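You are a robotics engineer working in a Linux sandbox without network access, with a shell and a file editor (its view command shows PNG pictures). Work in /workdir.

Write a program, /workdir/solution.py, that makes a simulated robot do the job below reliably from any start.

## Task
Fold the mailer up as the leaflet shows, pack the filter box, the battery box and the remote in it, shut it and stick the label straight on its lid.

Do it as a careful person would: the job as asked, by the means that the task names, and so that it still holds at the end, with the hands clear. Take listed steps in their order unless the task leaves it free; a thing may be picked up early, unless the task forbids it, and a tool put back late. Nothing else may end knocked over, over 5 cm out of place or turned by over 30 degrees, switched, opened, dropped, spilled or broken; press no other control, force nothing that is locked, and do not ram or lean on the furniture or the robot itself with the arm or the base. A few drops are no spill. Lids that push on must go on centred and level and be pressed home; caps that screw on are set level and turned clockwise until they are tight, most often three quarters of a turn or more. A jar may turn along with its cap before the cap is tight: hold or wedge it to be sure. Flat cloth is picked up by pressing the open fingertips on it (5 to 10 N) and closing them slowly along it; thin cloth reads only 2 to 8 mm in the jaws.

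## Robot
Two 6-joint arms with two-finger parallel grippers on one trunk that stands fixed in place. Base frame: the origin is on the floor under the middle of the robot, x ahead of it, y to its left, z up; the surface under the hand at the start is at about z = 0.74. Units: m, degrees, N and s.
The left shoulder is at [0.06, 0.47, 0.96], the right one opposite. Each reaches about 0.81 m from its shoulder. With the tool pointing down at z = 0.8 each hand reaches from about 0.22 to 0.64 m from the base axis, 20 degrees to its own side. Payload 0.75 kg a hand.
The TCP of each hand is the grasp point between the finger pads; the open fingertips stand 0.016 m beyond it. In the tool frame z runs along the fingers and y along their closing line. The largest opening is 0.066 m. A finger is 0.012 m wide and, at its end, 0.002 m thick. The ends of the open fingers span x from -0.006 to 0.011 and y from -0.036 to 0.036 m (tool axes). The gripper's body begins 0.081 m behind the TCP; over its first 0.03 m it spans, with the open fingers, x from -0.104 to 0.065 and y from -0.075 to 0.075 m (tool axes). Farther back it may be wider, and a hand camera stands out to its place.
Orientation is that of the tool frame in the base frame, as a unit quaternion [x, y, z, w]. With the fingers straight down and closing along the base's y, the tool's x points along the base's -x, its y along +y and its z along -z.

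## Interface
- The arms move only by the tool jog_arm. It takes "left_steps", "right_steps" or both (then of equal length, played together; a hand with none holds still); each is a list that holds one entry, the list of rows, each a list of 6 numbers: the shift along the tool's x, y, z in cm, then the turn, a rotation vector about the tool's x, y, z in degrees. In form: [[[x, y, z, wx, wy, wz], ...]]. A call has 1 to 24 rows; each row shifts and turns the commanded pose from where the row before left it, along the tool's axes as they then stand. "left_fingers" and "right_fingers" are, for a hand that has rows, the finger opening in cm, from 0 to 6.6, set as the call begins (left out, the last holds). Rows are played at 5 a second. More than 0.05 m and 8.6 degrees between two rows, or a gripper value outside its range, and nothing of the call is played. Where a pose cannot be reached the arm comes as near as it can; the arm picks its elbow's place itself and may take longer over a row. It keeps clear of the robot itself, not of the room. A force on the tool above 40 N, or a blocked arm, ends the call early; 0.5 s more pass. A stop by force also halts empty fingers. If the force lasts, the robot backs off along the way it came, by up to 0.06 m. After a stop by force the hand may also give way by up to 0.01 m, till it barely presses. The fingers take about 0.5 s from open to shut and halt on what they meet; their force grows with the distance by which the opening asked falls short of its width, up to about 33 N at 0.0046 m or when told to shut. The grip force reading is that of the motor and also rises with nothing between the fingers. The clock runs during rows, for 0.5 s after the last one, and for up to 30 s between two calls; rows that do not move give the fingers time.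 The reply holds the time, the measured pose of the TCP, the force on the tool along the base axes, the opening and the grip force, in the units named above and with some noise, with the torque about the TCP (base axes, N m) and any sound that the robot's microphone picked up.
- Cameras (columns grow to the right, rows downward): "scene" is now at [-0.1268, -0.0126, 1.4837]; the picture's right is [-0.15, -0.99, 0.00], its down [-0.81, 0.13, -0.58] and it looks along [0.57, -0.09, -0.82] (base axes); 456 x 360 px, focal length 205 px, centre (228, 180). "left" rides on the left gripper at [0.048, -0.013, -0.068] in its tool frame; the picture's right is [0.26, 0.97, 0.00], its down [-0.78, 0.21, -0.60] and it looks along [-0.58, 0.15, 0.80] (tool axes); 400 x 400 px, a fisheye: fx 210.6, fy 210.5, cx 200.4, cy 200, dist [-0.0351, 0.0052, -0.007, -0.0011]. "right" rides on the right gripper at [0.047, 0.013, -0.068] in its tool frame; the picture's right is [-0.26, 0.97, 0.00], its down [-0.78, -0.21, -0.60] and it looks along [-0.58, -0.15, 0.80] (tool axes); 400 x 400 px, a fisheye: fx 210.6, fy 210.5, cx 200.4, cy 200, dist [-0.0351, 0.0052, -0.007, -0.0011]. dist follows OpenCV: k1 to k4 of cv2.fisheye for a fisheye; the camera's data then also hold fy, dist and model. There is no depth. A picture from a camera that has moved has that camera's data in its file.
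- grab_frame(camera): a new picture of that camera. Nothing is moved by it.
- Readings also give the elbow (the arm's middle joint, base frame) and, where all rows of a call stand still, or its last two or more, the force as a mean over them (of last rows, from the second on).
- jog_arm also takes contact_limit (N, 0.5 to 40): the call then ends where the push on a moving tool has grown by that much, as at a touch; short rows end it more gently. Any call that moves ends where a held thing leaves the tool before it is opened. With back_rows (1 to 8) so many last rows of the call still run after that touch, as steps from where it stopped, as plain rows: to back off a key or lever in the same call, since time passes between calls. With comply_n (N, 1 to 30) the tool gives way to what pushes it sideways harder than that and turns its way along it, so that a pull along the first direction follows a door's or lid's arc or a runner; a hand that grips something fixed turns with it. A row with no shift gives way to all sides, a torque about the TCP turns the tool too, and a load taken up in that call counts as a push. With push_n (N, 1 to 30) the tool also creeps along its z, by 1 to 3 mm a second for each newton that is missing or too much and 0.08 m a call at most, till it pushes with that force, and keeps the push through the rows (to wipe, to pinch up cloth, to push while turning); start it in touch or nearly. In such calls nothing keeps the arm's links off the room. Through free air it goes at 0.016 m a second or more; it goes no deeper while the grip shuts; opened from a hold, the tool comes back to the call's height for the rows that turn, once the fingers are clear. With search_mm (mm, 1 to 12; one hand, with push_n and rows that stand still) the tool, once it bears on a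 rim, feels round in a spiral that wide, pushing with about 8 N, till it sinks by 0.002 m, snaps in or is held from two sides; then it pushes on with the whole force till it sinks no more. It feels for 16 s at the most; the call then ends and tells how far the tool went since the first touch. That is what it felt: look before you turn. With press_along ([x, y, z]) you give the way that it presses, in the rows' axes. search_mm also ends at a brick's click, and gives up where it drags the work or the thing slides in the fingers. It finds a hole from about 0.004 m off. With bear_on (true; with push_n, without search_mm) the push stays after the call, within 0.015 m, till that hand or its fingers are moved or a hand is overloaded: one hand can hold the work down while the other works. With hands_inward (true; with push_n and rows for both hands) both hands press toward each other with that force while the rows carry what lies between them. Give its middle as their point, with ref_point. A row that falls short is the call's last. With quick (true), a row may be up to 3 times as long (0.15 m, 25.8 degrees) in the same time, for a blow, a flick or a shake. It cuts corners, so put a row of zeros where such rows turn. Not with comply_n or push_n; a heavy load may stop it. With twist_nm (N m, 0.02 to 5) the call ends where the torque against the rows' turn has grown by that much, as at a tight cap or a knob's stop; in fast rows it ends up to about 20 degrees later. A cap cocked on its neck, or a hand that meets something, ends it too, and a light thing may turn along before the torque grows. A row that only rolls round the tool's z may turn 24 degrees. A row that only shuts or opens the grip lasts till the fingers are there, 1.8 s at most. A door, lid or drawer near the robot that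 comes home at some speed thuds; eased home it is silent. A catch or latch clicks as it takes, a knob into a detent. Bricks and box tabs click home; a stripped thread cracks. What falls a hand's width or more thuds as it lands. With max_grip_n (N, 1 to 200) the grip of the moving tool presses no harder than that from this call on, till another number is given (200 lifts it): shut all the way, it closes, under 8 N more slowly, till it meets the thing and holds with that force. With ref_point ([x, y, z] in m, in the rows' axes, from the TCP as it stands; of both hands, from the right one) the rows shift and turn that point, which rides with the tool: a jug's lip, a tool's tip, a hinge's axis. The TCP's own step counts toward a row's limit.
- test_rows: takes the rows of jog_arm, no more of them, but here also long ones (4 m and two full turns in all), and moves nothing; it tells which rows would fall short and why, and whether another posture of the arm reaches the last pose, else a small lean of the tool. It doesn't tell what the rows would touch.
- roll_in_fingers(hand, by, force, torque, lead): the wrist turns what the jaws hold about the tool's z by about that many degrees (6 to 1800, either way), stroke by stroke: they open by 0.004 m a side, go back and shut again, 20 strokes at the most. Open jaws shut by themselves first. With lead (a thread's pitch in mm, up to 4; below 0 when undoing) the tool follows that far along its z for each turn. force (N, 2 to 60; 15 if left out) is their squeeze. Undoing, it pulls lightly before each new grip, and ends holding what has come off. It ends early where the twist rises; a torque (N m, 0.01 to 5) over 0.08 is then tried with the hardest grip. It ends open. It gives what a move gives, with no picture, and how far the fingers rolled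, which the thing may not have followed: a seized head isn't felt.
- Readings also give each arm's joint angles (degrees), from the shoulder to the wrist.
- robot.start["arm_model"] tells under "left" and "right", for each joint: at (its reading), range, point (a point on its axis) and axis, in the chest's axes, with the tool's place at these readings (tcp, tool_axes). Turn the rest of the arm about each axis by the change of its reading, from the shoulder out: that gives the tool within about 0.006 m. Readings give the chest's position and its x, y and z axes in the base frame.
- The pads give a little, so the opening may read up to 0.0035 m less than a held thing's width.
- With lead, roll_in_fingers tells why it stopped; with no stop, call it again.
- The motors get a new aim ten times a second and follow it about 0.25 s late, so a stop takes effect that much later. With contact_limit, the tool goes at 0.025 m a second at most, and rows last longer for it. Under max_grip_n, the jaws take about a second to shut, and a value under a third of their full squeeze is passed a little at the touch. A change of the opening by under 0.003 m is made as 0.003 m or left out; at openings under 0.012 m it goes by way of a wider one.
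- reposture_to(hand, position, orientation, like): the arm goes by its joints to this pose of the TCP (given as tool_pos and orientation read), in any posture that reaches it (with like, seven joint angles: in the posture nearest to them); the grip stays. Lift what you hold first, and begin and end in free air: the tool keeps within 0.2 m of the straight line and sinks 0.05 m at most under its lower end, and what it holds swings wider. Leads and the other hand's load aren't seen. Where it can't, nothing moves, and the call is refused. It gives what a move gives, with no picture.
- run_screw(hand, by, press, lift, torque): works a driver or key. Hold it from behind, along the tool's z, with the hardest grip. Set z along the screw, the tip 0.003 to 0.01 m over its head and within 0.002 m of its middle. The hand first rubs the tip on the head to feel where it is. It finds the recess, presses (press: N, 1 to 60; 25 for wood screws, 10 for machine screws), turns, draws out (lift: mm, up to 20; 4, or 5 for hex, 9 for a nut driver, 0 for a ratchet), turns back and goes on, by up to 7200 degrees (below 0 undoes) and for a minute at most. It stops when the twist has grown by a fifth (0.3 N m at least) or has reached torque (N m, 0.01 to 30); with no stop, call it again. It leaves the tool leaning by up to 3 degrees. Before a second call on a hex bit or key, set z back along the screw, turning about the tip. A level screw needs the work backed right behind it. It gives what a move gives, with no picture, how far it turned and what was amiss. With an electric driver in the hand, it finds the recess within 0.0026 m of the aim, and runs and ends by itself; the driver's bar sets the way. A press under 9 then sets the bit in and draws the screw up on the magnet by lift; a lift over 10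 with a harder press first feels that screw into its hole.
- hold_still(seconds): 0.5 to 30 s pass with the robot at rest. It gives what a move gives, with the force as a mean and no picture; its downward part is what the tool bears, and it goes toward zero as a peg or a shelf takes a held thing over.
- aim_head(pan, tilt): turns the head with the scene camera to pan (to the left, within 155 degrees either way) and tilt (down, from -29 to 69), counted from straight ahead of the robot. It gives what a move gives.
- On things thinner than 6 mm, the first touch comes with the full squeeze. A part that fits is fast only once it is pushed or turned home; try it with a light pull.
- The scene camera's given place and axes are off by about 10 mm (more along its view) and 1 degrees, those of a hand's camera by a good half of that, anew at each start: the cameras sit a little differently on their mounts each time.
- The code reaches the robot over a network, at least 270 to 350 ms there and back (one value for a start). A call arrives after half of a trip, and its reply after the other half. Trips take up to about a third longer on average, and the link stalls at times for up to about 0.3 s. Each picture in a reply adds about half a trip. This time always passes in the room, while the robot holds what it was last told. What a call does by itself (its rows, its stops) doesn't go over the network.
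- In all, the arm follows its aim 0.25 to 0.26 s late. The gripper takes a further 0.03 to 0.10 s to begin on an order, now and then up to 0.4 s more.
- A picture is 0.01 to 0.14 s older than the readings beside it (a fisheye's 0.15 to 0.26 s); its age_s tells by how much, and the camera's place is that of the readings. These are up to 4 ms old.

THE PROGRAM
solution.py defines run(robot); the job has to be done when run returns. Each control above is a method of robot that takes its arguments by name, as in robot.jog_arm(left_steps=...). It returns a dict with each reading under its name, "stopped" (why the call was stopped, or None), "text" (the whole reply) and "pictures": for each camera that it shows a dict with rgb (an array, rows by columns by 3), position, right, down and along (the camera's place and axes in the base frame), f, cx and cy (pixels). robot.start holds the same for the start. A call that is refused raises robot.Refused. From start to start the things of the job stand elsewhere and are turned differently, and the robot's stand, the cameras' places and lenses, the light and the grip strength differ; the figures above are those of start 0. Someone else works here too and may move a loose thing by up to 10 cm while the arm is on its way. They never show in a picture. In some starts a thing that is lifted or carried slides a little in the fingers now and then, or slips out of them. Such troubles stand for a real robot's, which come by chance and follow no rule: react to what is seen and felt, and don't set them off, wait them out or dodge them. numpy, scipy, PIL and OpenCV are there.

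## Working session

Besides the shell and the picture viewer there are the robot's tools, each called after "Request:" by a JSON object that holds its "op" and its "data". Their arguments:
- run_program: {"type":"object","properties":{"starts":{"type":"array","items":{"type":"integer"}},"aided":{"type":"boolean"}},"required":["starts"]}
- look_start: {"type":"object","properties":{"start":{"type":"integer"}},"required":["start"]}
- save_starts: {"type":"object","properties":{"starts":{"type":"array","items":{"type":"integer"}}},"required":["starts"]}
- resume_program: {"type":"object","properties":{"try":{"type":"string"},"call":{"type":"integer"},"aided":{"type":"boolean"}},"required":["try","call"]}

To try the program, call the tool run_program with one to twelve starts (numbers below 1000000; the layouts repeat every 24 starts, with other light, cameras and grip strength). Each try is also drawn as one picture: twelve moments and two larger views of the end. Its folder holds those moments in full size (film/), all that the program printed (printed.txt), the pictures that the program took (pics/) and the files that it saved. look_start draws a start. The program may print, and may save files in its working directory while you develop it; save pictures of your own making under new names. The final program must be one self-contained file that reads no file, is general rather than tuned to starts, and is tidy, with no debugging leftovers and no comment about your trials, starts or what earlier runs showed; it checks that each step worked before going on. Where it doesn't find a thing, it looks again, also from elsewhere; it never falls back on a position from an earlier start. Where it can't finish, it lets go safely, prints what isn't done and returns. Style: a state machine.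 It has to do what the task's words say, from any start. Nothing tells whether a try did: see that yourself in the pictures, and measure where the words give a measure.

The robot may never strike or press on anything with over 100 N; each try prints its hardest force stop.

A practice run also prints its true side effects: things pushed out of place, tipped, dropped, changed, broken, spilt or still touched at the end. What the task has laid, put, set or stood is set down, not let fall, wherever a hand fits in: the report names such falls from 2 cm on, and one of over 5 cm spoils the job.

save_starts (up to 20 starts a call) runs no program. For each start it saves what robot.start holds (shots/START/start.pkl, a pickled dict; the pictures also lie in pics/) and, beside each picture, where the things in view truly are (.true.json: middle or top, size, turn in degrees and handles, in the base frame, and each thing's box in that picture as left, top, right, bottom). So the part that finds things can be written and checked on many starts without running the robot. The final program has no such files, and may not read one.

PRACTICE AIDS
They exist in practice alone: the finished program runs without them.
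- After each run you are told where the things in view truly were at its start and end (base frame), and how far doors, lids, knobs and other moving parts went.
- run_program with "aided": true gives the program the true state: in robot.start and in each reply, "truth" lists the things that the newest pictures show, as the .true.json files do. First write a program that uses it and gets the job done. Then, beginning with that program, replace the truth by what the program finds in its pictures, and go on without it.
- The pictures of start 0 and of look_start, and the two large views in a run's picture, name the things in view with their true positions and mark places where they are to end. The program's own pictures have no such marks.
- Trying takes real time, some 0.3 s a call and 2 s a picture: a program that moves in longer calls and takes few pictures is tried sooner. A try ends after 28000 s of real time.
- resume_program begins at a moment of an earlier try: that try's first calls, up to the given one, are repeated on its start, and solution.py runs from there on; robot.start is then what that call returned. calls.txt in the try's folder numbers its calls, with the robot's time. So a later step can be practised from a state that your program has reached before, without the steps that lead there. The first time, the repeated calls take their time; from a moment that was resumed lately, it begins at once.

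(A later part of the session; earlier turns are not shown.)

```bash
cd /workdir && cat src/1_geometry.py src/2_arms.py src/3_mailer.py
```

```text
"""Fold a mailer box, pack three things in it, shut it and stick a label on its lid.

Lengths are in mm, angles in degrees and forces in N. A pose is a 4 x 4 matrix, and the pose
of a hand is that of the point midway between its fingertips.
"""
import copy
import itertools
import math
import re
from collections import Counter, namedtuple
from functools import lru_cache

import cv2
import numpy as np
from numpy.linalg import inv, norm
from scipy.spatial import ConvexHull
from scipy.spatial.transform import Rotation

# ---------------------------------------------------------------------------------------------
# Geometry
# ---------------------------------------------------------------------------------------------

LEFT, RIGHT = HANDS = ("left", "right")
SIDE = {LEFT: 1, RIGHT: -1}
OTHER = {LEFT: RIGHT, RIGHT: LEFT}
TABLE_Z = 740.0


def cos(angle):
    return math.cos(math.radians(angle))


def sin(angle):
    return math.sin(math.radians(angle))


def at(x=0.0, y=0.0, z=0.0):
    return np.array([[1, 0, 0, x], [0, 1, 0, y], [0, 0, 1, z], [0, 0, 0, 1.0]])


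def rx(angle):
    c, s = cos(angle), sin(angle)
    return np.array([[1, 0, 0, 0], [0, c, -s, 0], [0, s, c, 0], [0, 0, 0, 1]])


def ry(angle):
    c, s = cos(angle), sin(angle)
    return np.array([[c, 0, s, 0], [0, 1, 0, 0], [-s, 0, c, 0], [0, 0, 0, 1]])


def rz(angle):
    c, s = cos(angle), sin(angle)
    return np.array([[c, -s, 0, 0], [s, c, 0, 0], [0, 0, 1, 0], [0, 0, 0, 1]])


def motion(six):
    """The pose given by a shift and a rotation vector."""
    pose = at(*six[:3])
    pose[:3, :3] = cv2.Rodrigues(np.radians(np.asarray(six[3:], float)))[0]
    return pose


def difference(start, end):
    """The shift and rotation vector that lead from one pose to another, in the first's axes."""
    step = inv(start) @ end
    return np.r_[step[:3, 3], np.degrees(Rotation.from_matrix(step[:3, :3]).as_rotvec())]


def close_to(pose, other, distance, angle):
    change = difference(pose, other)
    return norm(change[:3]) < distance and norm(change[3:]) < angle


def about(point, turn):
    return at(*point) @ turn @ inv(at(*point))


def apply(pose, points):
    return np.asarray(points) @ pose[:3, :3].T + pose[:3, 3]


def moved_to(pose, point):
    """The pose with its orientation kept and its origin at the point."""
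    return at(*(point - pose[:3, 3])) @ pose


def heading(pose):
    return math.degrees(math.atan2(pose[1, 0], pose[0, 0]))


def level(pose):
    """What is left of a pose without its height and its tilt."""
    return at(*pose[:2, 3]) @ rz(heading(pose))


def unit(vectors):
    return vectors / (norm(vectors, axis=-1, keepdims=True) + 1e-12)


def dot(a, b):
    return (a * b).sum(-1)


def grid(*axes):
    return np.array(list(itertools.product(*axes)), float)


def tool(azimuth, tilt, roll=0):
    """A hand that points toward an azimuth, tilted from straight down.

    With no roll the fingers close along a level line and the camera is underneath.
    """
    return rz(azimuth) @ ry(180 - tilt) @ rz(roll)


class Trouble(Exception):
    """A step did not go as it should."""


class Undone(Trouble):
    """What the step before had done no longer holds."""


def require(condition, complaint, kind=Trouble):
    if not condition:
        raise kind(complaint)


# ---------------------------------------------------------------------------------------------
# Arms
# ---------------------------------------------------------------------------------------------

UPPER_ARM, FOREARM = 305.8, 300.0
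TCP_TO_TIP = at(3, 0, 16)
WRIST_TO_TIP = ry(90) @ at(z=199.8) @ TCP_TO_TIP
JOINT_MIN = np.array([-170, -100, 38, -168, -100, -168])
JOINT_MAX = np.array([170, 67, 170, 168, 120, 168])
FRICTION = np.array([0.16, 0.4, 0.28, 0.14, 0.2, 0.18])      # degrees that a joint trails its aim
FRICTION_PER_NM = np.array([0, 0.1, 0.05, 0, 0, 0])
SAG_PER_NM = np.array([0.3, 0.17, 0.1, 0.5, 0.3, 0.5])
STAND_CORNER = np.array([200, 845])                          # x and z just clear of the stand's edge
OPEN = 66

Waypoint = namedtuple("Waypoint", "pose force joints", defaults=(np.zeros(3), None))


def pressing(pose, down, ahead=0.0):
    """A waypoint at which the fingertips push with the given force."""
    return Waypoint(pose, np.array([ahead, 0.0, -down]))


def shoulder(hand):
    return np.array([60.0, 470.0 * SIDE[hand], 960.0])


def chain(hand, q):
    """The hand's pose, the joints' axes and a point on each axis."""
    s = -SIDE[hand]
    upper = at(*shoulder(hand)) @ rz(s * q[0]) @ ry(q[1] - 78.77)
    fore = upper @ at(UPPER_ARM) @ ry(q[2] - 11.23)
    wrist = fore @ at(FOREARM) @ rx(s * q[3]) @ ry(q[4])
    axes = np.array([(0, 0, s), upper[:3, 1], upper[:3, 1], s * fore[:3, 0], wrist[:3, 1],
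                     s * wrist[:3, 0]])
    points = np.array([link[:3, 3] for link in (upper, upper, fore, wrist, wrist, wrist)])
    return wrist @ rx(s * q[5]) @ WRIST_TO_TIP, axes, points


def postures(hand, pose):
    """The joint angles that reach a pose, with the wrist bent down and with it bent up."""
    s = -SIDE[hand]
    wrist = pose @ inv(WRIST_TO_TIP)
    line = wrist[:3, 3] - shoulder(hand)
    reach = min(norm(line), UPPER_ARM + FOREARM - 1)
    azimuth = math.degrees(math.atan2(line[1], line[0]))
    rise = math.asin(line[2] / norm(line))
    excess = UPPER_ARM ** 2 - FOREARM ** 2
    upper = math.degrees(rise + math.acos((reach ** 2 + excess) / (2 * UPPER_ARM * reach)))
    fore = math.degrees(rise - math.acos((reach ** 2 - excess) / (2 * FOREARM * reach)))
    m = inv(rz(azimuth) @ ry(-fore)) @ wrist
    return [np.r_[s * azimuth, 78.77 - upper, 11.23 + upper - fore,
                  np.degrees([s * math.atan2(bend * m[1, 0], -bend * m[2, 0]),
                              bend * math.acos(np.clip(m[0, 0], -1, 1)),
                              s * math.atan2(bend * m[0, 1], bend * m[0, 2])])]
            for bend in (1, -1)]


def follow(hand, start, goal):
    """Joint angles near `start` that reach the goal; at a joint's limit its turn gives way."""
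    q = np.array(start, float)
    limited = np.zeros(6, bool)
    for _ in range(12):
        pose, axes, points = chain(hand, q)
        limited |= (q < JOINT_MIN) | (q > JOINT_MAX)
        limit = np.where(q - JOINT_MIN < JOINT_MAX - q, JOINT_MIN, JOINT_MAX)
        slopes = np.vstack([0.3 * np.cross(axes, pose[:3, 3] - points).T, axes.T,
                            0.08 * np.eye(6), np.diag(100.0 * limited)])
        errors = np.r_[0.3 * np.degrees(goal[:3, 3] - pose[:3, 3]),
                       pose[:3, :3] @ difference(pose, goal)[3:],
                       0.08 * (start - q), 100.0 * limited * (limit - q)]
        step = np.linalg.lstsq(slopes, errors, rcond=None)[0]
        q += step * min(1, 15 / (abs(step).max() + 1e-9))
        if abs(step).max() < 0.003:
            break
    return q


def torques(hand, q, force=(0, 0, 0)):
    """The joint torques (N m) of the arm's weight, and those that a push of the tips takes."""
    pose, axes, points = chain(hand, q)
    root, elbow, wrist = points[1:4]
    masses = ((1, 0.8, root + 0.68 * (elbow - root)), (2, 0.32, elbow + 0.35 * (wrist - elbow)),
              (3, 0.41, elbow + 0.84 * (wrist - elbow)), (4, 0.11, wrist + 47 * pose[:3, 2]),
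              (5, 0.65, wrist + 100 * pose[:3, 2] - 10 * pose[:3, 0]))
    moments = sum(mass * (centre - points) * (np.arange(6) <= link)[:, None]
                  for link, mass, centre in masses)
    return (dot(axes, np.cross(moments, (0, 0, -9.81))) / 1000,
            dot(axes, np.cross(pose[:3, 3] - points, force)) / 1000)


@lru_cache(maxsize=None)
def hand_parts(gap):
    """Convex hulls round the fingers, their rail, the camera, the bracket and the wrist."""
    fingers = [np.vstack([grid((-width, width), (s * gap / 2, s * (gap / 2 + thickness)), (z,))
                          for width, thickness, z in ((6, 2, 0), (26, 27, -62), (20, 27, -96))])
               for s in (1, -1)]
    body = [grid((-27, 21), (-77, 77), (-96, -126)), grid((21, 62), (-22, 22), (-88, -121)),
            grid((-118, -27), (-24, 24), (-106, -166)), grid((-33, 27), (-30, 30), (-126, -231))]
    return [ConvexHull(corners) for corners in fingers + body]


def awkwardness(hand, pose, obstacles):
    """How far a pose takes the joints past their limits, or the hand into the stand or the points."""
    q = postures(hand, pose)[0]
    parts = hand_parts(OPEN)
    corners = apply(pose, np.vstack([hull.points for hull in parts]))
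    local = np.column_stack([apply(inv(pose), obstacles), np.ones(len(obstacles))])
    excesses = [*(JOINT_MIN - q), *(q - JOINT_MAX), 12 - q[4],
                3 * (STAND_CORNER - corners[:, ::2]).min(axis=1).max(),
                max((-local @ hull.equations.T).min(axis=1).max() for hull in parts)]
    return np.maximum(np.add(excesses, 3), 0).sum()


def rows_between(start, end, step):
    """How many rows it takes to go smoothly from one waypoint to the next."""
    change = difference(start.pose, end.pose)
    return 1 + int(max(norm(change[:3]) / step, norm(change[3:]) / 5,
                       norm(end.force - start.force) / 3))


class Arms:
    """Moves the fingertips along paths, making up for the joints' offsets, sag and friction."""

    def __init__(self, robot):
        self.robot = robot
        self.reading = robot.start
        self.clicks = 0
        self.offset = {hand: np.zeros(6) for hand in HANDS}
        self.drift = {hand: np.zeros(6) for hand in HANDS}
        self.effort = {hand: np.zeros(6) for hand in HANDS}
        self.commanded = {}
        self.aim = {}
        for hand in HANDS:
            self.settle(hand)

    def call(self, name, **arguments):
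        try:
            reply = getattr(self.robot, name)(**arguments)
        except self.robot.Refused as refusal:
            raise Trouble(f"{name} was refused: {refusal}") from refusal
        self.clicks += bool(re.search("heard.*click", reply.get("text", "")))
        if "left_tool_pos" in reply:
            self.reading = reply
        return reply

    def joints(self, hand):
        """The joint angles as read, sharpened by the finer reading of the tool's position."""
        q = np.delete(self.reading[hand + "_joint angles"], 2)
        pose, axes, points = chain(hand, q)
        tcp = (pose @ inv(TCP_TO_TIP))[:3, 3]
        slopes = np.radians(np.cross(axes, tcp - points).T)
        return q + np.linalg.pinv(slopes) @ (1000 * np.array(self.reading[hand + "_tool_pos"]) - tcp)

    def pose(self, hand):
        return chain(hand, self.joints(hand) + self.offset[hand])[0]

    def gap(self, hand):
        return 1000 * self.reading[hand + "_finger_gap"]

    def reposture(self, hand, q):
        tcp = chain(hand, q)[0] @ inv(TCP_TO_TIP)
        self.call("reposture_to", hand=hand, position=(tcp[:3, 3] / 1000).tolist(),
                  orientation=Rotation.from_matrix(tcp[:3, :3]).as_quat().tolist(),
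                  like=np.insert(q, 2, 0).tolist())
        self.commanded[hand] = tcp

    def settle(self, hand):
        """Command the hand to stay where it is, which makes its commanded pose known."""
        q = self.joints(hand)
        self.aim[hand] = Waypoint(self.pose(hand))
        try:
            self.reposture(hand, q - SAG_PER_NM * torques(hand, q)[0])
        except Trouble:
            self.commanded[hand] = chain(hand, q)[0] @ inv(TCP_TO_TIP)

    def joint_commands(self, hand, path):
        """What the soft joints have to be told so that the hand follows the waypoints."""
        commands = []
        previous = self.joints(hand)
        for waypoint in path:
            q = waypoint.joints
            if q is None:
                q = follow(hand, previous + self.offset[hand], waypoint.pose)
            q = q - self.offset[hand]
            weight, effort = torques(hand, q, waypoint.force)
            travel = q - previous + 0.05 * (effort - self.effort[hand])
            self.effort[hand] = effort
            self.drift[hand] = np.clip(self.drift[hand] + travel / 0.03, -1, 1)
            load = weight - effort
            lead = self.drift[hand] * (FRICTION + FRICTION_PER_NM * abs(load)) - SAG_PER_NM * load
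            if not commands:
                commands.append(previous + lead)
            commands.append(q + lead)
            previous = q
        return commands

    def tcp_commands(self, paths):
        """The TCP's commanded poses, one a row, with rows added wherever a joint turns fast."""
        commands = {hand: self.joint_commands(hand, path) for hand, path in paths.items()}
        counts = 1 + np.max([[max(abs(b - a).max() / 10,
                                  norm(difference(chain(hand, a)[0], chain(hand, b)[0])[3:]) / 6)
                              for a, b in zip(qs, qs[1:])]
                             for hand, qs in commands.items()], axis=0).astype(int)
        poses = {}
        for hand, qs in commands.items():
            legs = [np.linspace(a, b, n + 1)[1:] for a, b, n in zip(qs, qs[1:], counts)]
            poses[hand] = [chain(hand, q)[0] @ inv(TCP_TO_TIP) for q in np.vstack([qs[0], *legs])]
        return poses

    def play(self, paths, gap=None, **options):
        """Play equally long lists of waypoints, one list for each hand that moves."""
        remaining = self.tcp_commands(paths)
        while any(remaining.values()):
            arguments = dict(options)
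            for hand, poses in remaining.items():
                stretch = [self.commanded[hand]] + poses[:24]
                rows = np.array([difference(a, b) for a, b in zip(stretch, stretch[1:])])
                arguments[hand + "_steps"] = [(rows / (10, 10, 10, 1, 1, 1)).tolist()]
                if gap is not None:
                    arguments[hand + "_fingers"] = min(float(gap), OPEN) / 10
            reply = self.call("jog_arm", **arguments)
            self.commanded.update({hand: poses[:24][-1] for hand, poses in remaining.items()})
            played = 24
            if reply["stopped"] or "out of reach" in reply["text"]:
                for hand in paths:
                    self.settle(hand)
                slipped = re.search(r"stopped in row (\d+).*left the tool", reply["text"])
                require(slipped, f"an arm was stopped: {reply['stopped'] or 'out of reach'}")
                played = max(int(slipped.group(1)) - 2, 1)
            remaining = {hand: poses[played:] for hand, poses in remaining.items()}
        self.aim.update({hand: path[-1]._replace(joints=None) for hand, path in paths.items()})

    def move_together(self, routes, step=20, **options):
        """Go straight from pose to pose, `step` mm a row; the hands reach each pose together."""
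        paths = {hand: [] for hand in routes}
        starts = [self.aim[hand] for hand in routes]
        for goals in zip(*routes.values()):
            ends = [goal if isinstance(goal, Waypoint) else Waypoint(goal) for goal in goals]
            count = max(rows_between(start, end, step) for start, end in zip(starts, ends))
            for hand, start, end in zip(routes, starts, ends):
                change = difference(start.pose, end.pose)
                paths[hand] += [Waypoint(start.pose @ motion(share * change),
                                         start.force + share * (end.force - start.force))
                                for share in np.linspace(0, 1, count + 1)[1:]]
            starts = ends
        self.play(paths, **options)

    def move(self, hand, *route, **options):
        self.move_together({hand: route}, **options)

    def fingers(self, hand, gap, force=200):
        """Set the fingers' gap with the hand at rest, and return the gap that they reach."""
        rows = 3 if force == 200 else 7
        self.play({hand: [self.aim[hand]] * rows}, gap=gap, max_grip_n=force)
        return self.gap(hand)

    def swing(self, hand, goal, wrist_up=None, **options):
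        """Go straight to a pose through free air, turning the wrist joint by joint."""
        down, up = postures(hand, goal)
        if wrist_up is None:
            wrist_up = abs(down[3]) > 125 or abs(down[5]) > 170
        first, last = self.joints(hand) + self.offset[hand], up if wrist_up else down
        if first[4] * last[4] < 0:
            self.reposture(hand, last - self.offset[hand])
            self.play({hand: [Waypoint(goal)]}, **options)
            return
        start = self.aim[hand]
        count = max(int(abs(last - first).max() / 6) + 1, rows_between(start, Waypoint(goal), 25))
        path = []
        for q, tip in zip(np.linspace(first, last, count + 1)[1:],
                          np.linspace(start.pose[:3, 3], goal[:3, 3], count + 1)[1:]):
            for _ in range(4):
                pose, axes, points = chain(hand, q)
                slopes = np.cross(axes, pose[:3, 3] - points)[:3].T
                q[:3] += np.degrees(np.linalg.solve(slopes, tip - pose[:3, 3]))
                q[2] = max(q[2], 30)
            path.append(Waypoint(chain(hand, q)[0], joints=q))
        self.play({hand: path}, **options)

    def wait(self, seconds):
        self.call("hold_still", seconds=seconds)


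# ---------------------------------------------------------------------------------------------
# The mailer
# ---------------------------------------------------------------------------------------------
# The mailer's frame lies in the middle of its base, half way through the card, with x toward
# the lid and y to the left. A panel's angle is 0 when it lies flat and grows as it folds in.

HALF_CARD = 1.5
BASE_Z = TABLE_Z + HALF_CARD
WALL_X, WALL_Y = 51.5, 88.2

Panel = namedtuple("Panel", "parent hinge outward outline")


def cut_panels():
    """The panels of the flat blank, parents first, each with its outline anticlockwise."""
    def across(parent, x, direction, half):
        outline = [(u, -v) for u, v in half] + half[::-1]
        return Panel(parent, np.array([x, 0, 0]), np.array([direction, 0, 0]), np.array(outline))

    panels = {
        "base": across(None, 0, 1, [(-WALL_X, WALL_Y), (WALL_X, WALL_Y)]),
        "front": across("base", -WALL_X, -1, [(-114, 85), (-WALL_X, 85)]),
        "back": across("base", WALL_X, 1, [(WALL_X, 85), (114.3, 85)]),
        "lid": across("back", 114.3, 1, [(114.3, 77.3), (213.8, 77.3)]),
        "tuck": across("lid", 213.8, 1,
                       [(213.8, 71.7), (251.5, 71.7), (263.8, 66.2), (270.2, 53.7)]),
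    }
    ear = [(55, 85), (57, 132), (96.4, 132), (110.7, 107), (112, 85)]
    wing = [(117, 77.3), (119.8, 90.8), (127.3, 103.2), (142.1, 117.9), (159.8, 130.2),
            (188.6, 130.2), (207, 77.3)]
    for side, s in SIDE.items():
        for name, parent, corners in (
                ("front ear", "front", [(-x, y) for x, y in ear[::-1]]),
                ("back ear", "back", ear),
                ("outer", "base", [(-52.7, WALL_Y), (-52.7, 151.3), (52.7, 151.3), (52.7, WALL_Y)]),
                ("top", f"{side} outer", [(-48.8, 151.3), (-48.8, 158.1), (48.8, 158.1), (48.8, 151.3)]),
                ("inner", f"{side} top", [(-48.5, 158.1), (-45.5, 219), (45.5, 219), (48.5, 158.1)]),
                ("wing", "lid", wing)):
            outline = (np.array(corners) * (1, s))[::-s]
            panels[f"{side} {name}"] = Panel(parent, np.array([0, outline[0, 1], 0]),
                                             np.array([0, s, 0]), outline)
    return panels


PANELS = cut_panels()
HINGES = list(PANELS)[1:]


def sides_of(outline):
    """The start, end and outward normal of each side of an anticlockwise outline."""
    ends = np.roll(outline, -1, axis=0)
    return outline, ends, unit(ends - outline)[:, ::-1] * (1, -1)


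def depth_inside(outline, points):
    """How far inside a convex outline the points lie."""
    starts, _, normals = sides_of(outline)
    return (dot(starts, normals) - points[:, :2] @ normals.T).min(axis=1)


def along_outline(outline, spacing):
    """Points along a level outline, and the outward normal at each."""
    points, normals = [], []
    for start, end, normal in zip(*sides_of(outline)):
        count = max(int(norm(end - start) / spacing), 1)
        points += [(*(start + (end - start) * (i + 0.5) / count), 0) for i in range(count)]
        normals += [(*normal, 0)] * count
    return np.array(points), np.array(normals)


class Rim:
    """Points along the edges of all panels of the flat blank."""

    def __init__(self):
        points, normals = zip(*(along_outline(panel.outline, 5) for panel in PANELS.values()))
        self.panel = np.repeat(np.arange(len(PANELS)), [len(part) for part in points])
        self.points, self.outward = np.vstack(points), np.vstack(normals)
        beyond = self.points + 0.5 * self.outward
        self.creased = np.any([depth_inside(p.outline, beyond) > 0 for p in PANELS.values()], axis=0)
        self.fluted = ~self.creased & (abs(self.outward[:, 0]) > 0.5)

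    def placed(self, frames, vectors, shifted=False):
        """Vectors or points of the flat blank, each taken along with its panel."""
        frames = np.array(list(frames.values()))[self.panel]
        return np.einsum("nij,nj->ni", frames[:, :3, :3], vectors) + shifted * frames[:, :3, 3]


RIM = Rim()


def fold(pose, angles):
    """For each panel, the transform that takes it from the flat blank to its place."""
    frames = {"base": pose}
    for name in HINGES:
        panel, angle = PANELS[name], angles.get(name, 0)
        turn = ry(-angle * panel.outward[0]) if panel.outward[0] else rx(angle * panel.outward[1])
        turn[:3, 3] = panel.hinge - turn[:3, :3] @ panel.hinge
        frames[name] = frames[panel.parent] @ turn
    return frames


def distance_to_card(frames, origin, rays):
    """How far each ray goes until it meets a panel; infinite if it meets none."""
    nearest = np.full(len(rays), np.inf)
    for name, frame in frames.items():
        start, ways = (origin - frame[:3, 3]) @ frame[:3, :3], rays @ frame[:3, :3]
        distance = -start[2] / (ways[:, 2] + 1e-12)
        inside = depth_inside(PANELS[name].outline, start + distance[:, None] * ways) >= 0
        nearest = np.where(inside & (distance > 0), np.minimum(nearest, distance), nearest)
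    return nearest
```

```bash
cd /workdir && cat src/4_vision.py src/5_things.py
```

```text
# ---------------------------------------------------------------------------------------------
# Seeing
# ---------------------------------------------------------------------------------------------

CELL = 5.0
MAP_X, MAP_Y = np.arange(50, 800, CELL), np.arange(-700, 700, CELL)


def tealness(rgb):
    return (rgb[..., 1] - rgb[..., 0]) / (rgb[..., 1] + rgb[..., 0] + 20)


def blueness(rgb):
    return (rgb[..., 2] - rgb[..., 1]) / (rgb[..., 2] + rgb[..., 1] + 20)


def looks_like_card(rgb):
    """1 for the mailer's teal, -1 for its background, 0 for what may lie in front of it."""
    teal = tealness(rgb) > 0.21
    return 1.0 * teal - (~teal & (rgb[..., 1] > 80) & (blueness(rgb) > -0.2))


def card_edge(inside, outside):
    """Whether an edge leads from teal card to something other than a dark part of the robot."""
    return ((tealness(inside) > 0.2) & (tealness(outside) < tealness(inside) - 0.08)
            & (tealness(outside) < 0.23)
            & ((outside[..., 1] > 60) | (tealness(outside) < -0.03)))


def finger_edge(inside, outside):
    return outside[..., 1] > 1.15 * inside[..., 1] + 8


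class View:
    """A picture, with what the robot read of itself when it was taken."""

    def __init__(self, name, picture, arms):
        self.name = name
        axes = np.column_stack([picture[axis] for axis in ("right", "down", "along")])
        self.given = motion(np.r_[1000 * np.array(picture["position"]),
                                  np.degrees(Rotation.from_matrix(axes).as_rotvec())])
        self.camera = self.given
        self.focal = np.array([picture["f"], picture.get("fy", picture["f"])])
        self.centre = np.array([picture["cx"], picture["cy"]]) - 0.5
        self.angles = np.linspace(0, 1.4, 300)
        self.radii = np.tan(self.angles)
        if "dist" in picture:
            self.radii = self.angles * np.polyval([*picture["dist"][::-1], 1], self.angles ** 2)
        self.rgb = cv2.GaussianBlur(np.asarray(picture["rgb"], np.float32), (0, 0), 0.7)
        self.joints = {hand: arms.joints(hand) for hand in HANDS}
        self.gaps = {hand: arms.gap(hand) for hand in HANDS}
        self.clear = np.ones(self.rgb.shape[:2], np.float32)

    def project(self, points, camera=None):
        camera = self.camera if camera is None else camera
        local = (points - camera[:3, 3]) @ camera[:3, :3]
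        aside = norm(local[..., :2], axis=-1) + 1e-9
        radius = np.interp(np.arctan2(aside, local[..., 2]), self.angles, self.radii, right=9)
        return local[..., :2] * (radius / aside)[..., None] * self.focal + self.centre

    def rays(self, pixels):
        flat = (pixels - self.centre) / self.focal
        angle = np.interp(norm(flat, axis=-1), self.radii, self.angles)[..., None]
        return np.concatenate([unit(flat) * np.sin(angle), np.cos(angle)], -1) @ self.camera[:3, :3].T

    def scaled(self, reach):
        """A reach in pixels, shortened for the scene camera, in which things look small."""
        return reach if self.name in HANDS else 2 + reach // 6

    def pixel_grid(self, spacing):
        height, width = self.clear.shape
        start = (spacing - 1) / 2
        return np.stack(np.meshgrid(np.arange(start, width, spacing),
                                    np.arange(start, height, spacing)), -1)

    @staticmethod
    def sample(image, pixels):
        if not pixels.size:
            return np.zeros(pixels.shape[:-1] + image.shape[2:])
        places = pixels.reshape(len(pixels), -1, 2).astype(np.float32)
        values = cv2.remap(image, places, None, cv2.INTER_LINEAR)
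        return values.reshape(pixels.shape[:-1] + image.shape[2:])

    def colour(self, pixels):
        return self.sample(self.rgb, pixels)

    def sees(self, pixels):
        return self.sample(self.clear, pixels) > 0.9

    def mask_hands(self, offsets):
        """Mark the pixels that the lens or a hand may hide."""
        pixels = self.pixel_grid(4)
        rays = self.rays(pixels)
        clear = rays @ self.camera[:3, 2] > cos(60)
        for hand in HANDS:
            pose = chain(hand, self.joints[hand] + offsets[hand])[0]
            origin, ways = apply(inv(pose), self.camera[:3, 3]), rays @ pose[:3, :3]
            parts = hand_parts(round(self.gaps[hand]))
            for hull in parts[:2] if hand == self.name else parts:
                normals, heights = hull.equations[:, :3], hull.equations[:, 3]
                rates = ways @ normals.T + 1e-9
                crossings = -(normals @ origin + heights - 1) / rates
                entry = np.where(rates < 0, crossings, 0).max(-1)
                clear &= entry > np.where(rates > 0, crossings, np.inf).min(-1)
        self.clear = cv2.resize(clear.astype(np.float32), self.clear.shape[::-1])

    def find_edges(self, points, along, outward, reach, accept):
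        """Seek the nearest edge of the accepted kind across the outline at each of its points.

        Returns which points found one, where, and the outline's normal in the picture.
        """
        pixels = self.project(points)
        normals = unit(self.project(points + 0.1 * along) - pixels)[:, ::-1] * (1, -1)
        normals *= np.sign(dot(normals, self.project(points + 0.1 * outward) - pixels))[:, None]
        steps = np.arange(-reach - 2, reach + 2.1, 0.5)
        profiles = self.colour(pixels[:, None] + normals[:, None] * steps[:, None])
        inside, outside = profiles[:, :-8], profiles[:, 8:]
        change = norm(profiles[:, 5:-1] - profiles[:, 1:-5], axis=-1)
        before, peak, after = change[:, :-2], change[:, 1:-1], change[:, 2:]
        edges = (peak >= before) & (peak > after) & (peak > 12) & accept(inside, outside)
        places = steps[4:-4] + 0.25 * (after - before) / np.maximum(2 * peak - before - after, 1e-6)
        best = np.where(edges, abs(places), np.inf).argmin(axis=1)
        targets = pixels + normals * places[np.arange(len(points)), best][:, None]
        found = edges.any(axis=1) & self.sees(pixels) & self.sees(targets)
        return found, targets[found], normals[found]


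def refine(guess, prior, doubt, match, reaches):
    """Fit parameters to edges in pictures, seeking the edges within ever shorter reaches.

    `match(x, reach)` pairs a model with edges and returns a function that gives their misfit in
    pixels. The result is the parameters, their remaining doubt and the last misfits.
    """
    x = np.array(guess, float)
    firmness = 1 / np.square(doubt)
    for reach in reaches:
        misfit = match(x, reach)
        errors = misfit(x)
        slopes = np.column_stack([(misfit(x + 0.01 * nudge) - errors) / 0.01
                                  for nudge in np.eye(len(x))])
        scale = max(reach / 4, 0.6)
        step = np.zeros(len(x))
        for _ in range(8):
            weights = 0.25 / (scale ** 2 + (errors + slopes @ step) ** 2)
            normal = slopes.T @ (weights[:, None] * slopes) + np.diag(firmness)
            step = np.linalg.solve(normal, firmness * (prior - x) - slopes.T @ (weights * errors))
        x += step
    return x, np.sqrt(np.diag(inv(normal))), misfit(x)


def from_above(views, feature, z):
    """Maps over the table of a colour feature at a height, one a view, 0 where it is unseen."""
    points = np.stack(np.broadcast_arrays(MAP_X[:, None], MAP_Y[None, :], z), -1)
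    pixels = [view.project(points) for view in views]
    return np.array([view.sample(feature(view.rgb).astype(np.float32), p) * view.sees(p)
                     for view, p in zip(views, pixels)])


def search_table(views, marks, yaws):
    """The place on the table where a model's points best show their colours.

    `marks` holds pairs of a colour feature and the points, at their true heights, that have it.
    """
    layers = []
    for feature, points in marks:
        levels = np.round(points[:, 2] / 20)
        for level in np.unique(levels):
            layer = points[levels == level]
            seen = from_above(views, feature, layer[:, 2].mean()).mean(axis=0)
            layers.append((seen.astype(np.float32) / len(points) / len(marks), layer))
    best_score, best_pose = -np.inf, None
    for yaw in yaws:
        scores = 0
        for seen, points in layers:
            cells = np.round(apply(rz(yaw), points)[:, :2] / CELL).astype(int)
            size = abs(cells).max()
            kernel = np.zeros((2 * size + 1, 2 * size + 1), np.float32)
            np.add.at(kernel, tuple((cells + size).T), 1)
            scores = scores + cv2.filter2D(seen, -1, kernel, borderType=cv2.BORDER_CONSTANT)
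        i, j = np.unravel_index(scores.argmax(), scores.shape)
        if scores[i, j] > best_score:
            best_score, best_pose = scores[i, j], at(MAP_X[i], MAP_Y[j]) @ rz(yaw)
    return best_pose


def match_card(view, frames, reach):
    """Pair the mailer's outline in a view, and its brown cut edges, with edges in the picture.

    Returns a function of the rim's points and the camera's pose that gives the misfits.
    """
    origin = view.camera[:3, 3]
    points = RIM.placed(frames, RIM.points, True)
    outward = RIM.placed(frames, RIM.outward)
    normals = RIM.placed(frames, np.tile((0, 0, 1), (len(points), 1)))
    along = np.cross(normals, outward)
    rays, distances = unit(points - origin), norm(points - origin, axis=1)
    aside = np.cross(along, rays)
    aside = unit(aside) * np.sign(dot(aside, outward))[:, None]
    half_width = HALF_CARD * np.where(RIM.creased, 1, abs(dot(normals, aside)))
    brown = RIM.fluted & (dot(outward, rays) < 0)
    shifts = aside * np.where(brown, -half_width, half_width)[:, None]
    unhidden = distance_to_card(frames, origin, rays) > distances - 2
    beside = unit(points + aside * (4 + distances / 100)[:, None] - origin)
    outermost = np.isinf(distance_to_card(frames, origin, beside))
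    usable = unhidden & (outermost | (brown & (half_width > distances / 200)))
    chosen = np.flatnonzero(usable & (abs(dot(aside, outward)) > 0.15))
    found, targets, across = view.find_edges((points + shifts)[chosen], along[chosen], aside[chosen],
                                             reach, card_edge)
    chosen = chosen[found]
    return lambda rim, camera: dot(view.project((rim + shifts)[chosen], camera) - targets, across)


def finger_outline(gap):
    """Points along the outline of the fingers as their camera sees it, and its direction there."""
    points, along = [], []
    for s in (1, -1):
        corners = np.array([(-20.5, 4.2, -47.2), (-4.2, -0.25, -1.2), (5.2, -0.25, -1.2),
                            (5.2, 2.15, -1.2), (11.7, 15.1, -32.2)])
        corners = (corners + (0, gap / 2, 0)) * (1, s, 1)
        for first, count in ((0, 10), (1, 4), (3, 10)):
            points += list(np.linspace(corners[first], corners[first + 1], count + 2)[1:-1])
            along += [s * unit(corners[first + 1] - corners[first])] * count
    return np.array(points), np.array(along)


def finger_contrast(view, hand_pose, shifts):
    """How well the fingers' outline parts dark from light, for each shift of the camera."""
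    points, along = finger_outline(view.gaps[view.name])
    seen = inv(view.camera) @ hand_pose
    points = apply(seen, points) - shifts[:, None]
    outward = 1.5 * unit(np.cross(along @ seen[:3, :3].T, points))
    inside, outside = (view.colour(view.project(points + s * outward, np.eye(4)))[..., 1]
                       for s in (-1, 1))
    return np.clip(outside - inside, -40, 40).mean(axis=1)


def match_fingers(view, hand_pose, reach):
    """Pair the outline of a camera's own open fingers with edges in its picture."""
    points, along = finger_outline(view.gaps[view.name])
    placed, along = apply(hand_pose, points), along @ hand_pose[:3, :3].T
    outward = unit(np.cross(along, placed - view.camera[:3, 3]))
    found, targets, across = view.find_edges(placed, along, outward, reach, finger_edge)
    points = points[found]
    return lambda pose, camera: dot(view.project(apply(pose, points), camera) - targets, across)


class Eyes:
    """Takes pictures, and knows how the cameras truly sit on their mounts."""

    CAMERAS = ("scene", *HANDS)

    def __init__(self, arms):
        self.arms = arms
        self.mount = {name: np.zeros(6) for name in self.CAMERAS}

    def hand_pose(self, view):
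        return chain(view.name, view.joints[view.name] + self.arms.offset[view.name])[0]

    def camera(self, view):
        camera = view.given @ motion(self.mount[view.name])
        if view.name in HANDS:
            camera = self.hand_pose(view) @ inv(chain(view.name, view.joints[view.name])[0]) @ camera
        return camera

    def locate(self, view):
        view.camera = self.camera(view)
        view.mask_hands(self.arms.offset)
        return view

    def take(self, *names):
        replies = [self.arms.call("grab_frame", camera=name) for name in names]
        return [self.locate(View(name, reply["pictures"][name], self.arms))
                for name, reply in zip(names, replies)]

    def find_mount(self, hand, views):
        """Find where a hand's camera sits from how it sees the open fingers."""
        def match(x, reach):
            self.mount[hand] = x
            for view in views:
                view.camera, view.clear = self.camera(view), np.ones_like(view.clear)
            matches = [match_fingers(view, self.hand_pose(view), reach) for view in views]

            def misfit(trial):
                self.mount[hand] = trial
                return np.concatenate([fit(self.hand_pose(view), self.camera(view))
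                                       for view, fit in zip(views, matches)])
            return misfit

        match(np.zeros(6), 2)
        shifts = grid(range(-14, 15, 2), range(-14, 15, 2), range(-24, 25, 3))
        contrast = sum(finger_contrast(view, self.hand_pose(view), shifts) for view in views)
        self.mount[hand], _, misfits = refine(np.r_[shifts[contrast.argmax()], 0, 0, 0], 0,
                                              [5, 5, 8, 0.02, 0.02, 0.02], match, (6, 4, 3, 2))
        require((abs(misfits) < 1).sum() > 20 * len(views), f"the {hand} fingers were not made out")
        return match(self.mount[hand], 2)

    def calibrate(self, views, box):
        """Find the joints' offsets, the cameras' mounts and the flat blank's place all at once."""
        fingers = {hand: self.find_mount(hand, [view for view in views if view.name == hand])
                   for hand in HANDS}
        found = box.pose

        def adopt(x):
            self.mount = dict(zip(self.CAMERAS, x[:18].reshape(3, 6)))
            self.arms.offset = dict(zip(HANDS, x[18:30].reshape(2, 6)))
            box.pose = found @ at(x[30], x[31]) @ rz(x[32])

        def match(x, reach):
            adopt(x)
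            matches = [match_card(self.locate(view), box.frames(), reach) for view in views]

            def misfit(trial):
                adopt(trial)
                rim = apply(box.pose, RIM.points)
                return np.concatenate([fit(rim, self.camera(view)) for view, fit in zip(views, matches)]
                                      + [0.5 * fingers[hand](self.mount[hand]) for hand in HANDS])
            return misfit

        guess = np.r_[np.zeros(6), self.mount[LEFT], self.mount[RIGHT], np.zeros(15)]
        doubt = ([10, 10, 15, 1, 1, 1] + [5, 5, 8, 0.4, 0.4, 0.4] * 2
                 + [0.8, 0.3, 0.3, 3, 2, 1.5] * 2 + [20, 20, 5])
        x, _, misfits = refine(guess, 0, doubt, match, (30, 30, 20, 12, 8, 5, 3, 2))
        adopt(x)
        require((abs(misfits) < 1).sum() > 80 * len(views), "the cameras could not be calibrated")


class Box:
    """What is known of the mailer: its pose, its panels' angles and how doubtful these are."""

    def __init__(self):
        self.pose = at(z=BASE_Z)
        self.angle = dict.fromkeys(HINGES, 0.0)
        self.doubt = dict.fromkeys(HINGES, 0.3)

    def frames(self):
        return fold(self.pose, self.angle)

    def expect(self, name, angle, doubt=10):
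        self.angle[name], self.doubt[name] = angle, doubt

    def surface(self, pose):
        """Points spread over the panels, a little inside their edges."""
        return RIM.placed(fold(pose, self.angle), RIM.points - 6 * RIM.outward, True)[::2]

    def search(self, views, turn=180):
        """Seek the mailer, folded as it is thought to be, all over the table."""
        marks = [(looks_like_card, self.surface(at(z=BASE_Z)))]
        self.pose = search_table(views, marks, heading(self.pose) + np.arange(-turn, turn, 3)) @ at(z=BASE_Z)

    def agreement(self, views):
        """The share of the mailer's visible points that have its colour in the pictures."""
        points = self.surface(self.pose)
        votes = np.concatenate([looks_like_card(view.colour(pixels)) * view.sees(pixels)
                                for view in views for pixels in [view.project(points)]])
        return (votes > 0).sum() / (abs(votes).sum() + 3)

    def scan(self, views, name, candidates):
        """Give a panel the angle at which the mailer's outline best fills its colour."""
        seen = []
        for view in views:
            pixels = view.pixel_grid(5 if view.name in HANDS else 3).reshape(-1, 2)
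            rays, origin = view.rays(pixels), view.camera[:3, 3]
            votes = looks_like_card(view.colour(pixels)) * view.sees(pixels)
            near = (norm(np.cross(rays, self.pose[:3, 3] - origin), axis=1) < 280) & (votes != 0)
            seen.append((origin, rays[near], votes[near]))

        def score(angle):
            frames = fold(self.pose, {**self.angle, name: angle})
            filled = sum(votes @ np.isfinite(distance_to_card(frames, origin, rays))
                         for origin, rays, votes in seen)
            return filled - 0.1 * abs(angle - self.angle[name])

        self.expect(name, max([self.angle[name], *candidates], key=score))

    def fit(self, views):
        """Fit the pose and the panels' angles to the edges in the pictures."""
        start = at(z=BASE_Z) @ level(self.pose)

        def frames(x):
            return fold(start @ motion(x[:6]), dict(zip(HINGES, x[6:])))

        def match(x, reach):
            matches = [match_card(view, frames(x), view.scaled(reach)) for view in views]

            def misfit(trial):
                rim = RIM.placed(frames(trial), RIM.points, True)
                return np.concatenate([fit(rim, view.camera) for view, fit in zip(views, matches)])
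            return misfit

        prior = np.r_[np.zeros(6), [self.angle[name] for name in HINGES]]
        doubt = [8, 8, 0.2, 0.1, 0.1, 4, *self.doubt.values()]
        x, left, _ = refine(prior, prior, doubt, match, (20, 14, 8, 5, 3, 2))
        self.pose = start @ motion(x[:6])
        self.angle = dict(zip(HINGES, x[6:]))
        self.doubt = dict(zip(HINGES, np.minimum(doubt[6:], np.hypot(left[6:], 3))))


class Room:
    """How far each place on the table lies from the things that stand round the blank."""

    def __init__(self, views, box):
        beside = apply(box.pose, (RIM.points + 10 * RIM.outward)[~RIM.creased])
        sightings = 0
        for view in views:
            pixels = view.project(beside)
            table = np.median(view.colour(pixels[view.sees(pixels)]), axis=0)

            def bare(rgb):
                unlike = np.hypot(tealness(rgb) - tealness(table), blueness(rgb) - blueness(table))
                return ((unlike < 0.045) & (rgb[..., 1] > 0.6 * table[1])) | (tealness(rgb) > 0.15)
            sightings = sightings + from_above([view], bare, TABLE_Z)[0]
        free = cv2.medianBlur((sightings > 0).astype(np.uint8), 3)
        self.distance = CELL * (cv2.distanceTransform(free, cv2.DIST_L2, 5)
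                                - cv2.distanceTransform(1 - free, cv2.DIST_L2, 5))

    def clearance(self, pose, angles):
        """The room that the mailer's side panels would have at a pose."""
        rim = RIM.placed(fold(np.eye(4), angles), RIM.points, True)
        cells = (apply(pose, rim[abs(rim[:, 1]) > 80])[:, :2] - (MAP_X[0], MAP_Y[0])) / CELL
        return View.sample(self.distance, cells[:, ::-1]).min()

    def place(self, x, y, angles):
        """A pose for the mailer near the wished place, facing the robot and clear of other things."""
        def cost(shift):
            clearance = self.clearance(at(x + shift[0], y + shift[1], BASE_Z), angles)
            return 5 * abs(shift[0]) + abs(shift[1]) + 12 * max(12 - clearance, 0)

        shift = min(grid((-10, 0, 10), range(-160, 41, 4)), key=cost)
        return at(x + shift[0], y + shift[1], BASE_Z)


def looks_yellow(rgb):
    return (blueness(rgb) < -0.15) & (tealness(rgb) > 0.45 * blueness(rgb))


def looks_orange(rgb):
    return (tealness(rgb) < -0.13) & (tealness(rgb) < 0.45 * blueness(rgb))


def relative_light(rgb):
    """The brightness of each pixel as a share of that of the light things round it."""
    light = rgb.max(-1) + 1
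    return light / cv2.morphologyEx(light, cv2.MORPH_CLOSE, np.ones((121, 121)))


def looks_dark(rgb):
    return (relative_light(rgb) < 0.55) & (tealness(rgb) < 0.12) & (blueness(rgb) > -0.2)


def looks_white(rgb):
    return (relative_light(rgb) > 0.6) & (rgb[..., 1] > 60) & (abs(tealness(rgb) + blueness(rgb)) < 0.085)


class Block:
    """A thing of one colour with the shape of a brick. Its pose lies in the middle of its top."""

    def __init__(self, name, size, top, looks_right):
        self.name, self.size, self.top, self.looks_right = name, np.array(size), top, looks_right
        outline = np.array([(-1, -1), (1, -1), (1, 1), (-1, 1)]) * self.size[:2] / 2
        self.rim, self.outward = along_outline(outline, 4)
        self.inside = self.rim - 4 * self.outward
        self.around = self.rim + 12 * self.outward
        self.pose = None

    def patches(self, rgb):
        """Where a picture has the thing's colour, with print and glare filled in."""
        mask = self.looks_right(rgb).astype(np.uint8)
        contours, hierarchy = cv2.findContours(mask, cv2.RETR_CCOMP, cv2.CHAIN_APPROX_SIMPLE)
        for index, hole in enumerate(contours):
            parent = hierarchy[0, index, 3]
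            if parent >= 0 and cv2.contourArea(hole) < min(0.8 * cv2.contourArea(contours[parent]), 6000):
                cv2.fillPoly(mask, [hole], 1)
        return mask.astype(np.float32)

    def marked(self, view):
        """The view with the thing's patches as a fourth colour."""
        view = copy.copy(view)
        view.rgb = np.dstack([view.rgb, self.patches(view.rgb)])
        return view

    def search(self, views):
        """Seek the thing all over the table, and tell whether it was found."""
        marks = [(self.patches, self.inside + (0, 0, self.top)),
                 (lambda rgb: 1 - 2 * self.patches(rgb), self.around + (0, 0, self.top))]
        rough = search_table(views, marks, range(-90, 90, 10)) @ at(z=self.top)
        guess = max((rough, rough @ rz(90)), key=lambda pose: self.fit(views, pose))
        return self.fit(views, guess) > 0.45

    def match(self, view, pose, reach):
        """Pair the thing's outline in a marked view with the edges of its patch."""
        facing = dot(self.outward, apply(inv(pose), view.camera[:3, 3]) - self.rim) > 0
        points = self.rim - np.outer(facing, (0, 0, self.size[2]))
        outward = self.outward @ pose[:3, :3].T
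        found, targets, across = view.find_edges(
            apply(pose, points), np.cross(pose[:3, 2], outward), outward, reach,
            lambda inside, outside: inside[..., 3] > outside[..., 3] + 0.4)
        return lambda trial: dot(view.project(apply(trial, points[found])) - targets, across)

    def fit(self, views, guess, height_doubt=0.3, tilt_doubt=0.1):
        """Fit the pose to the edges in the pictures. Returns up to 1 for each that shows it."""
        views = [self.marked(view) for view in views]

        def match(x, reach):
            matches = [self.match(view, guess @ motion(x), view.scaled(reach)) for view in views]
            return lambda trial: np.concatenate([fit(guess @ motion(trial)) for fit in matches])

        x, _, misfits = refine(np.zeros(6), 0, [10, 10, height_doubt, tilt_doubt, tilt_doubt, 10],
                               match, (20, 14, 8, 5, 4, 3))
        self.pose = guess @ motion(x)
        filled = max((view.colour(pixels)[:, 3] * view.sees(pixels)).mean()
                     for view in views for pixels in [view.project(apply(self.pose, self.inside))])
        return filled * np.exp(-(misfits / 2) ** 2).sum() / len(self.rim)
```

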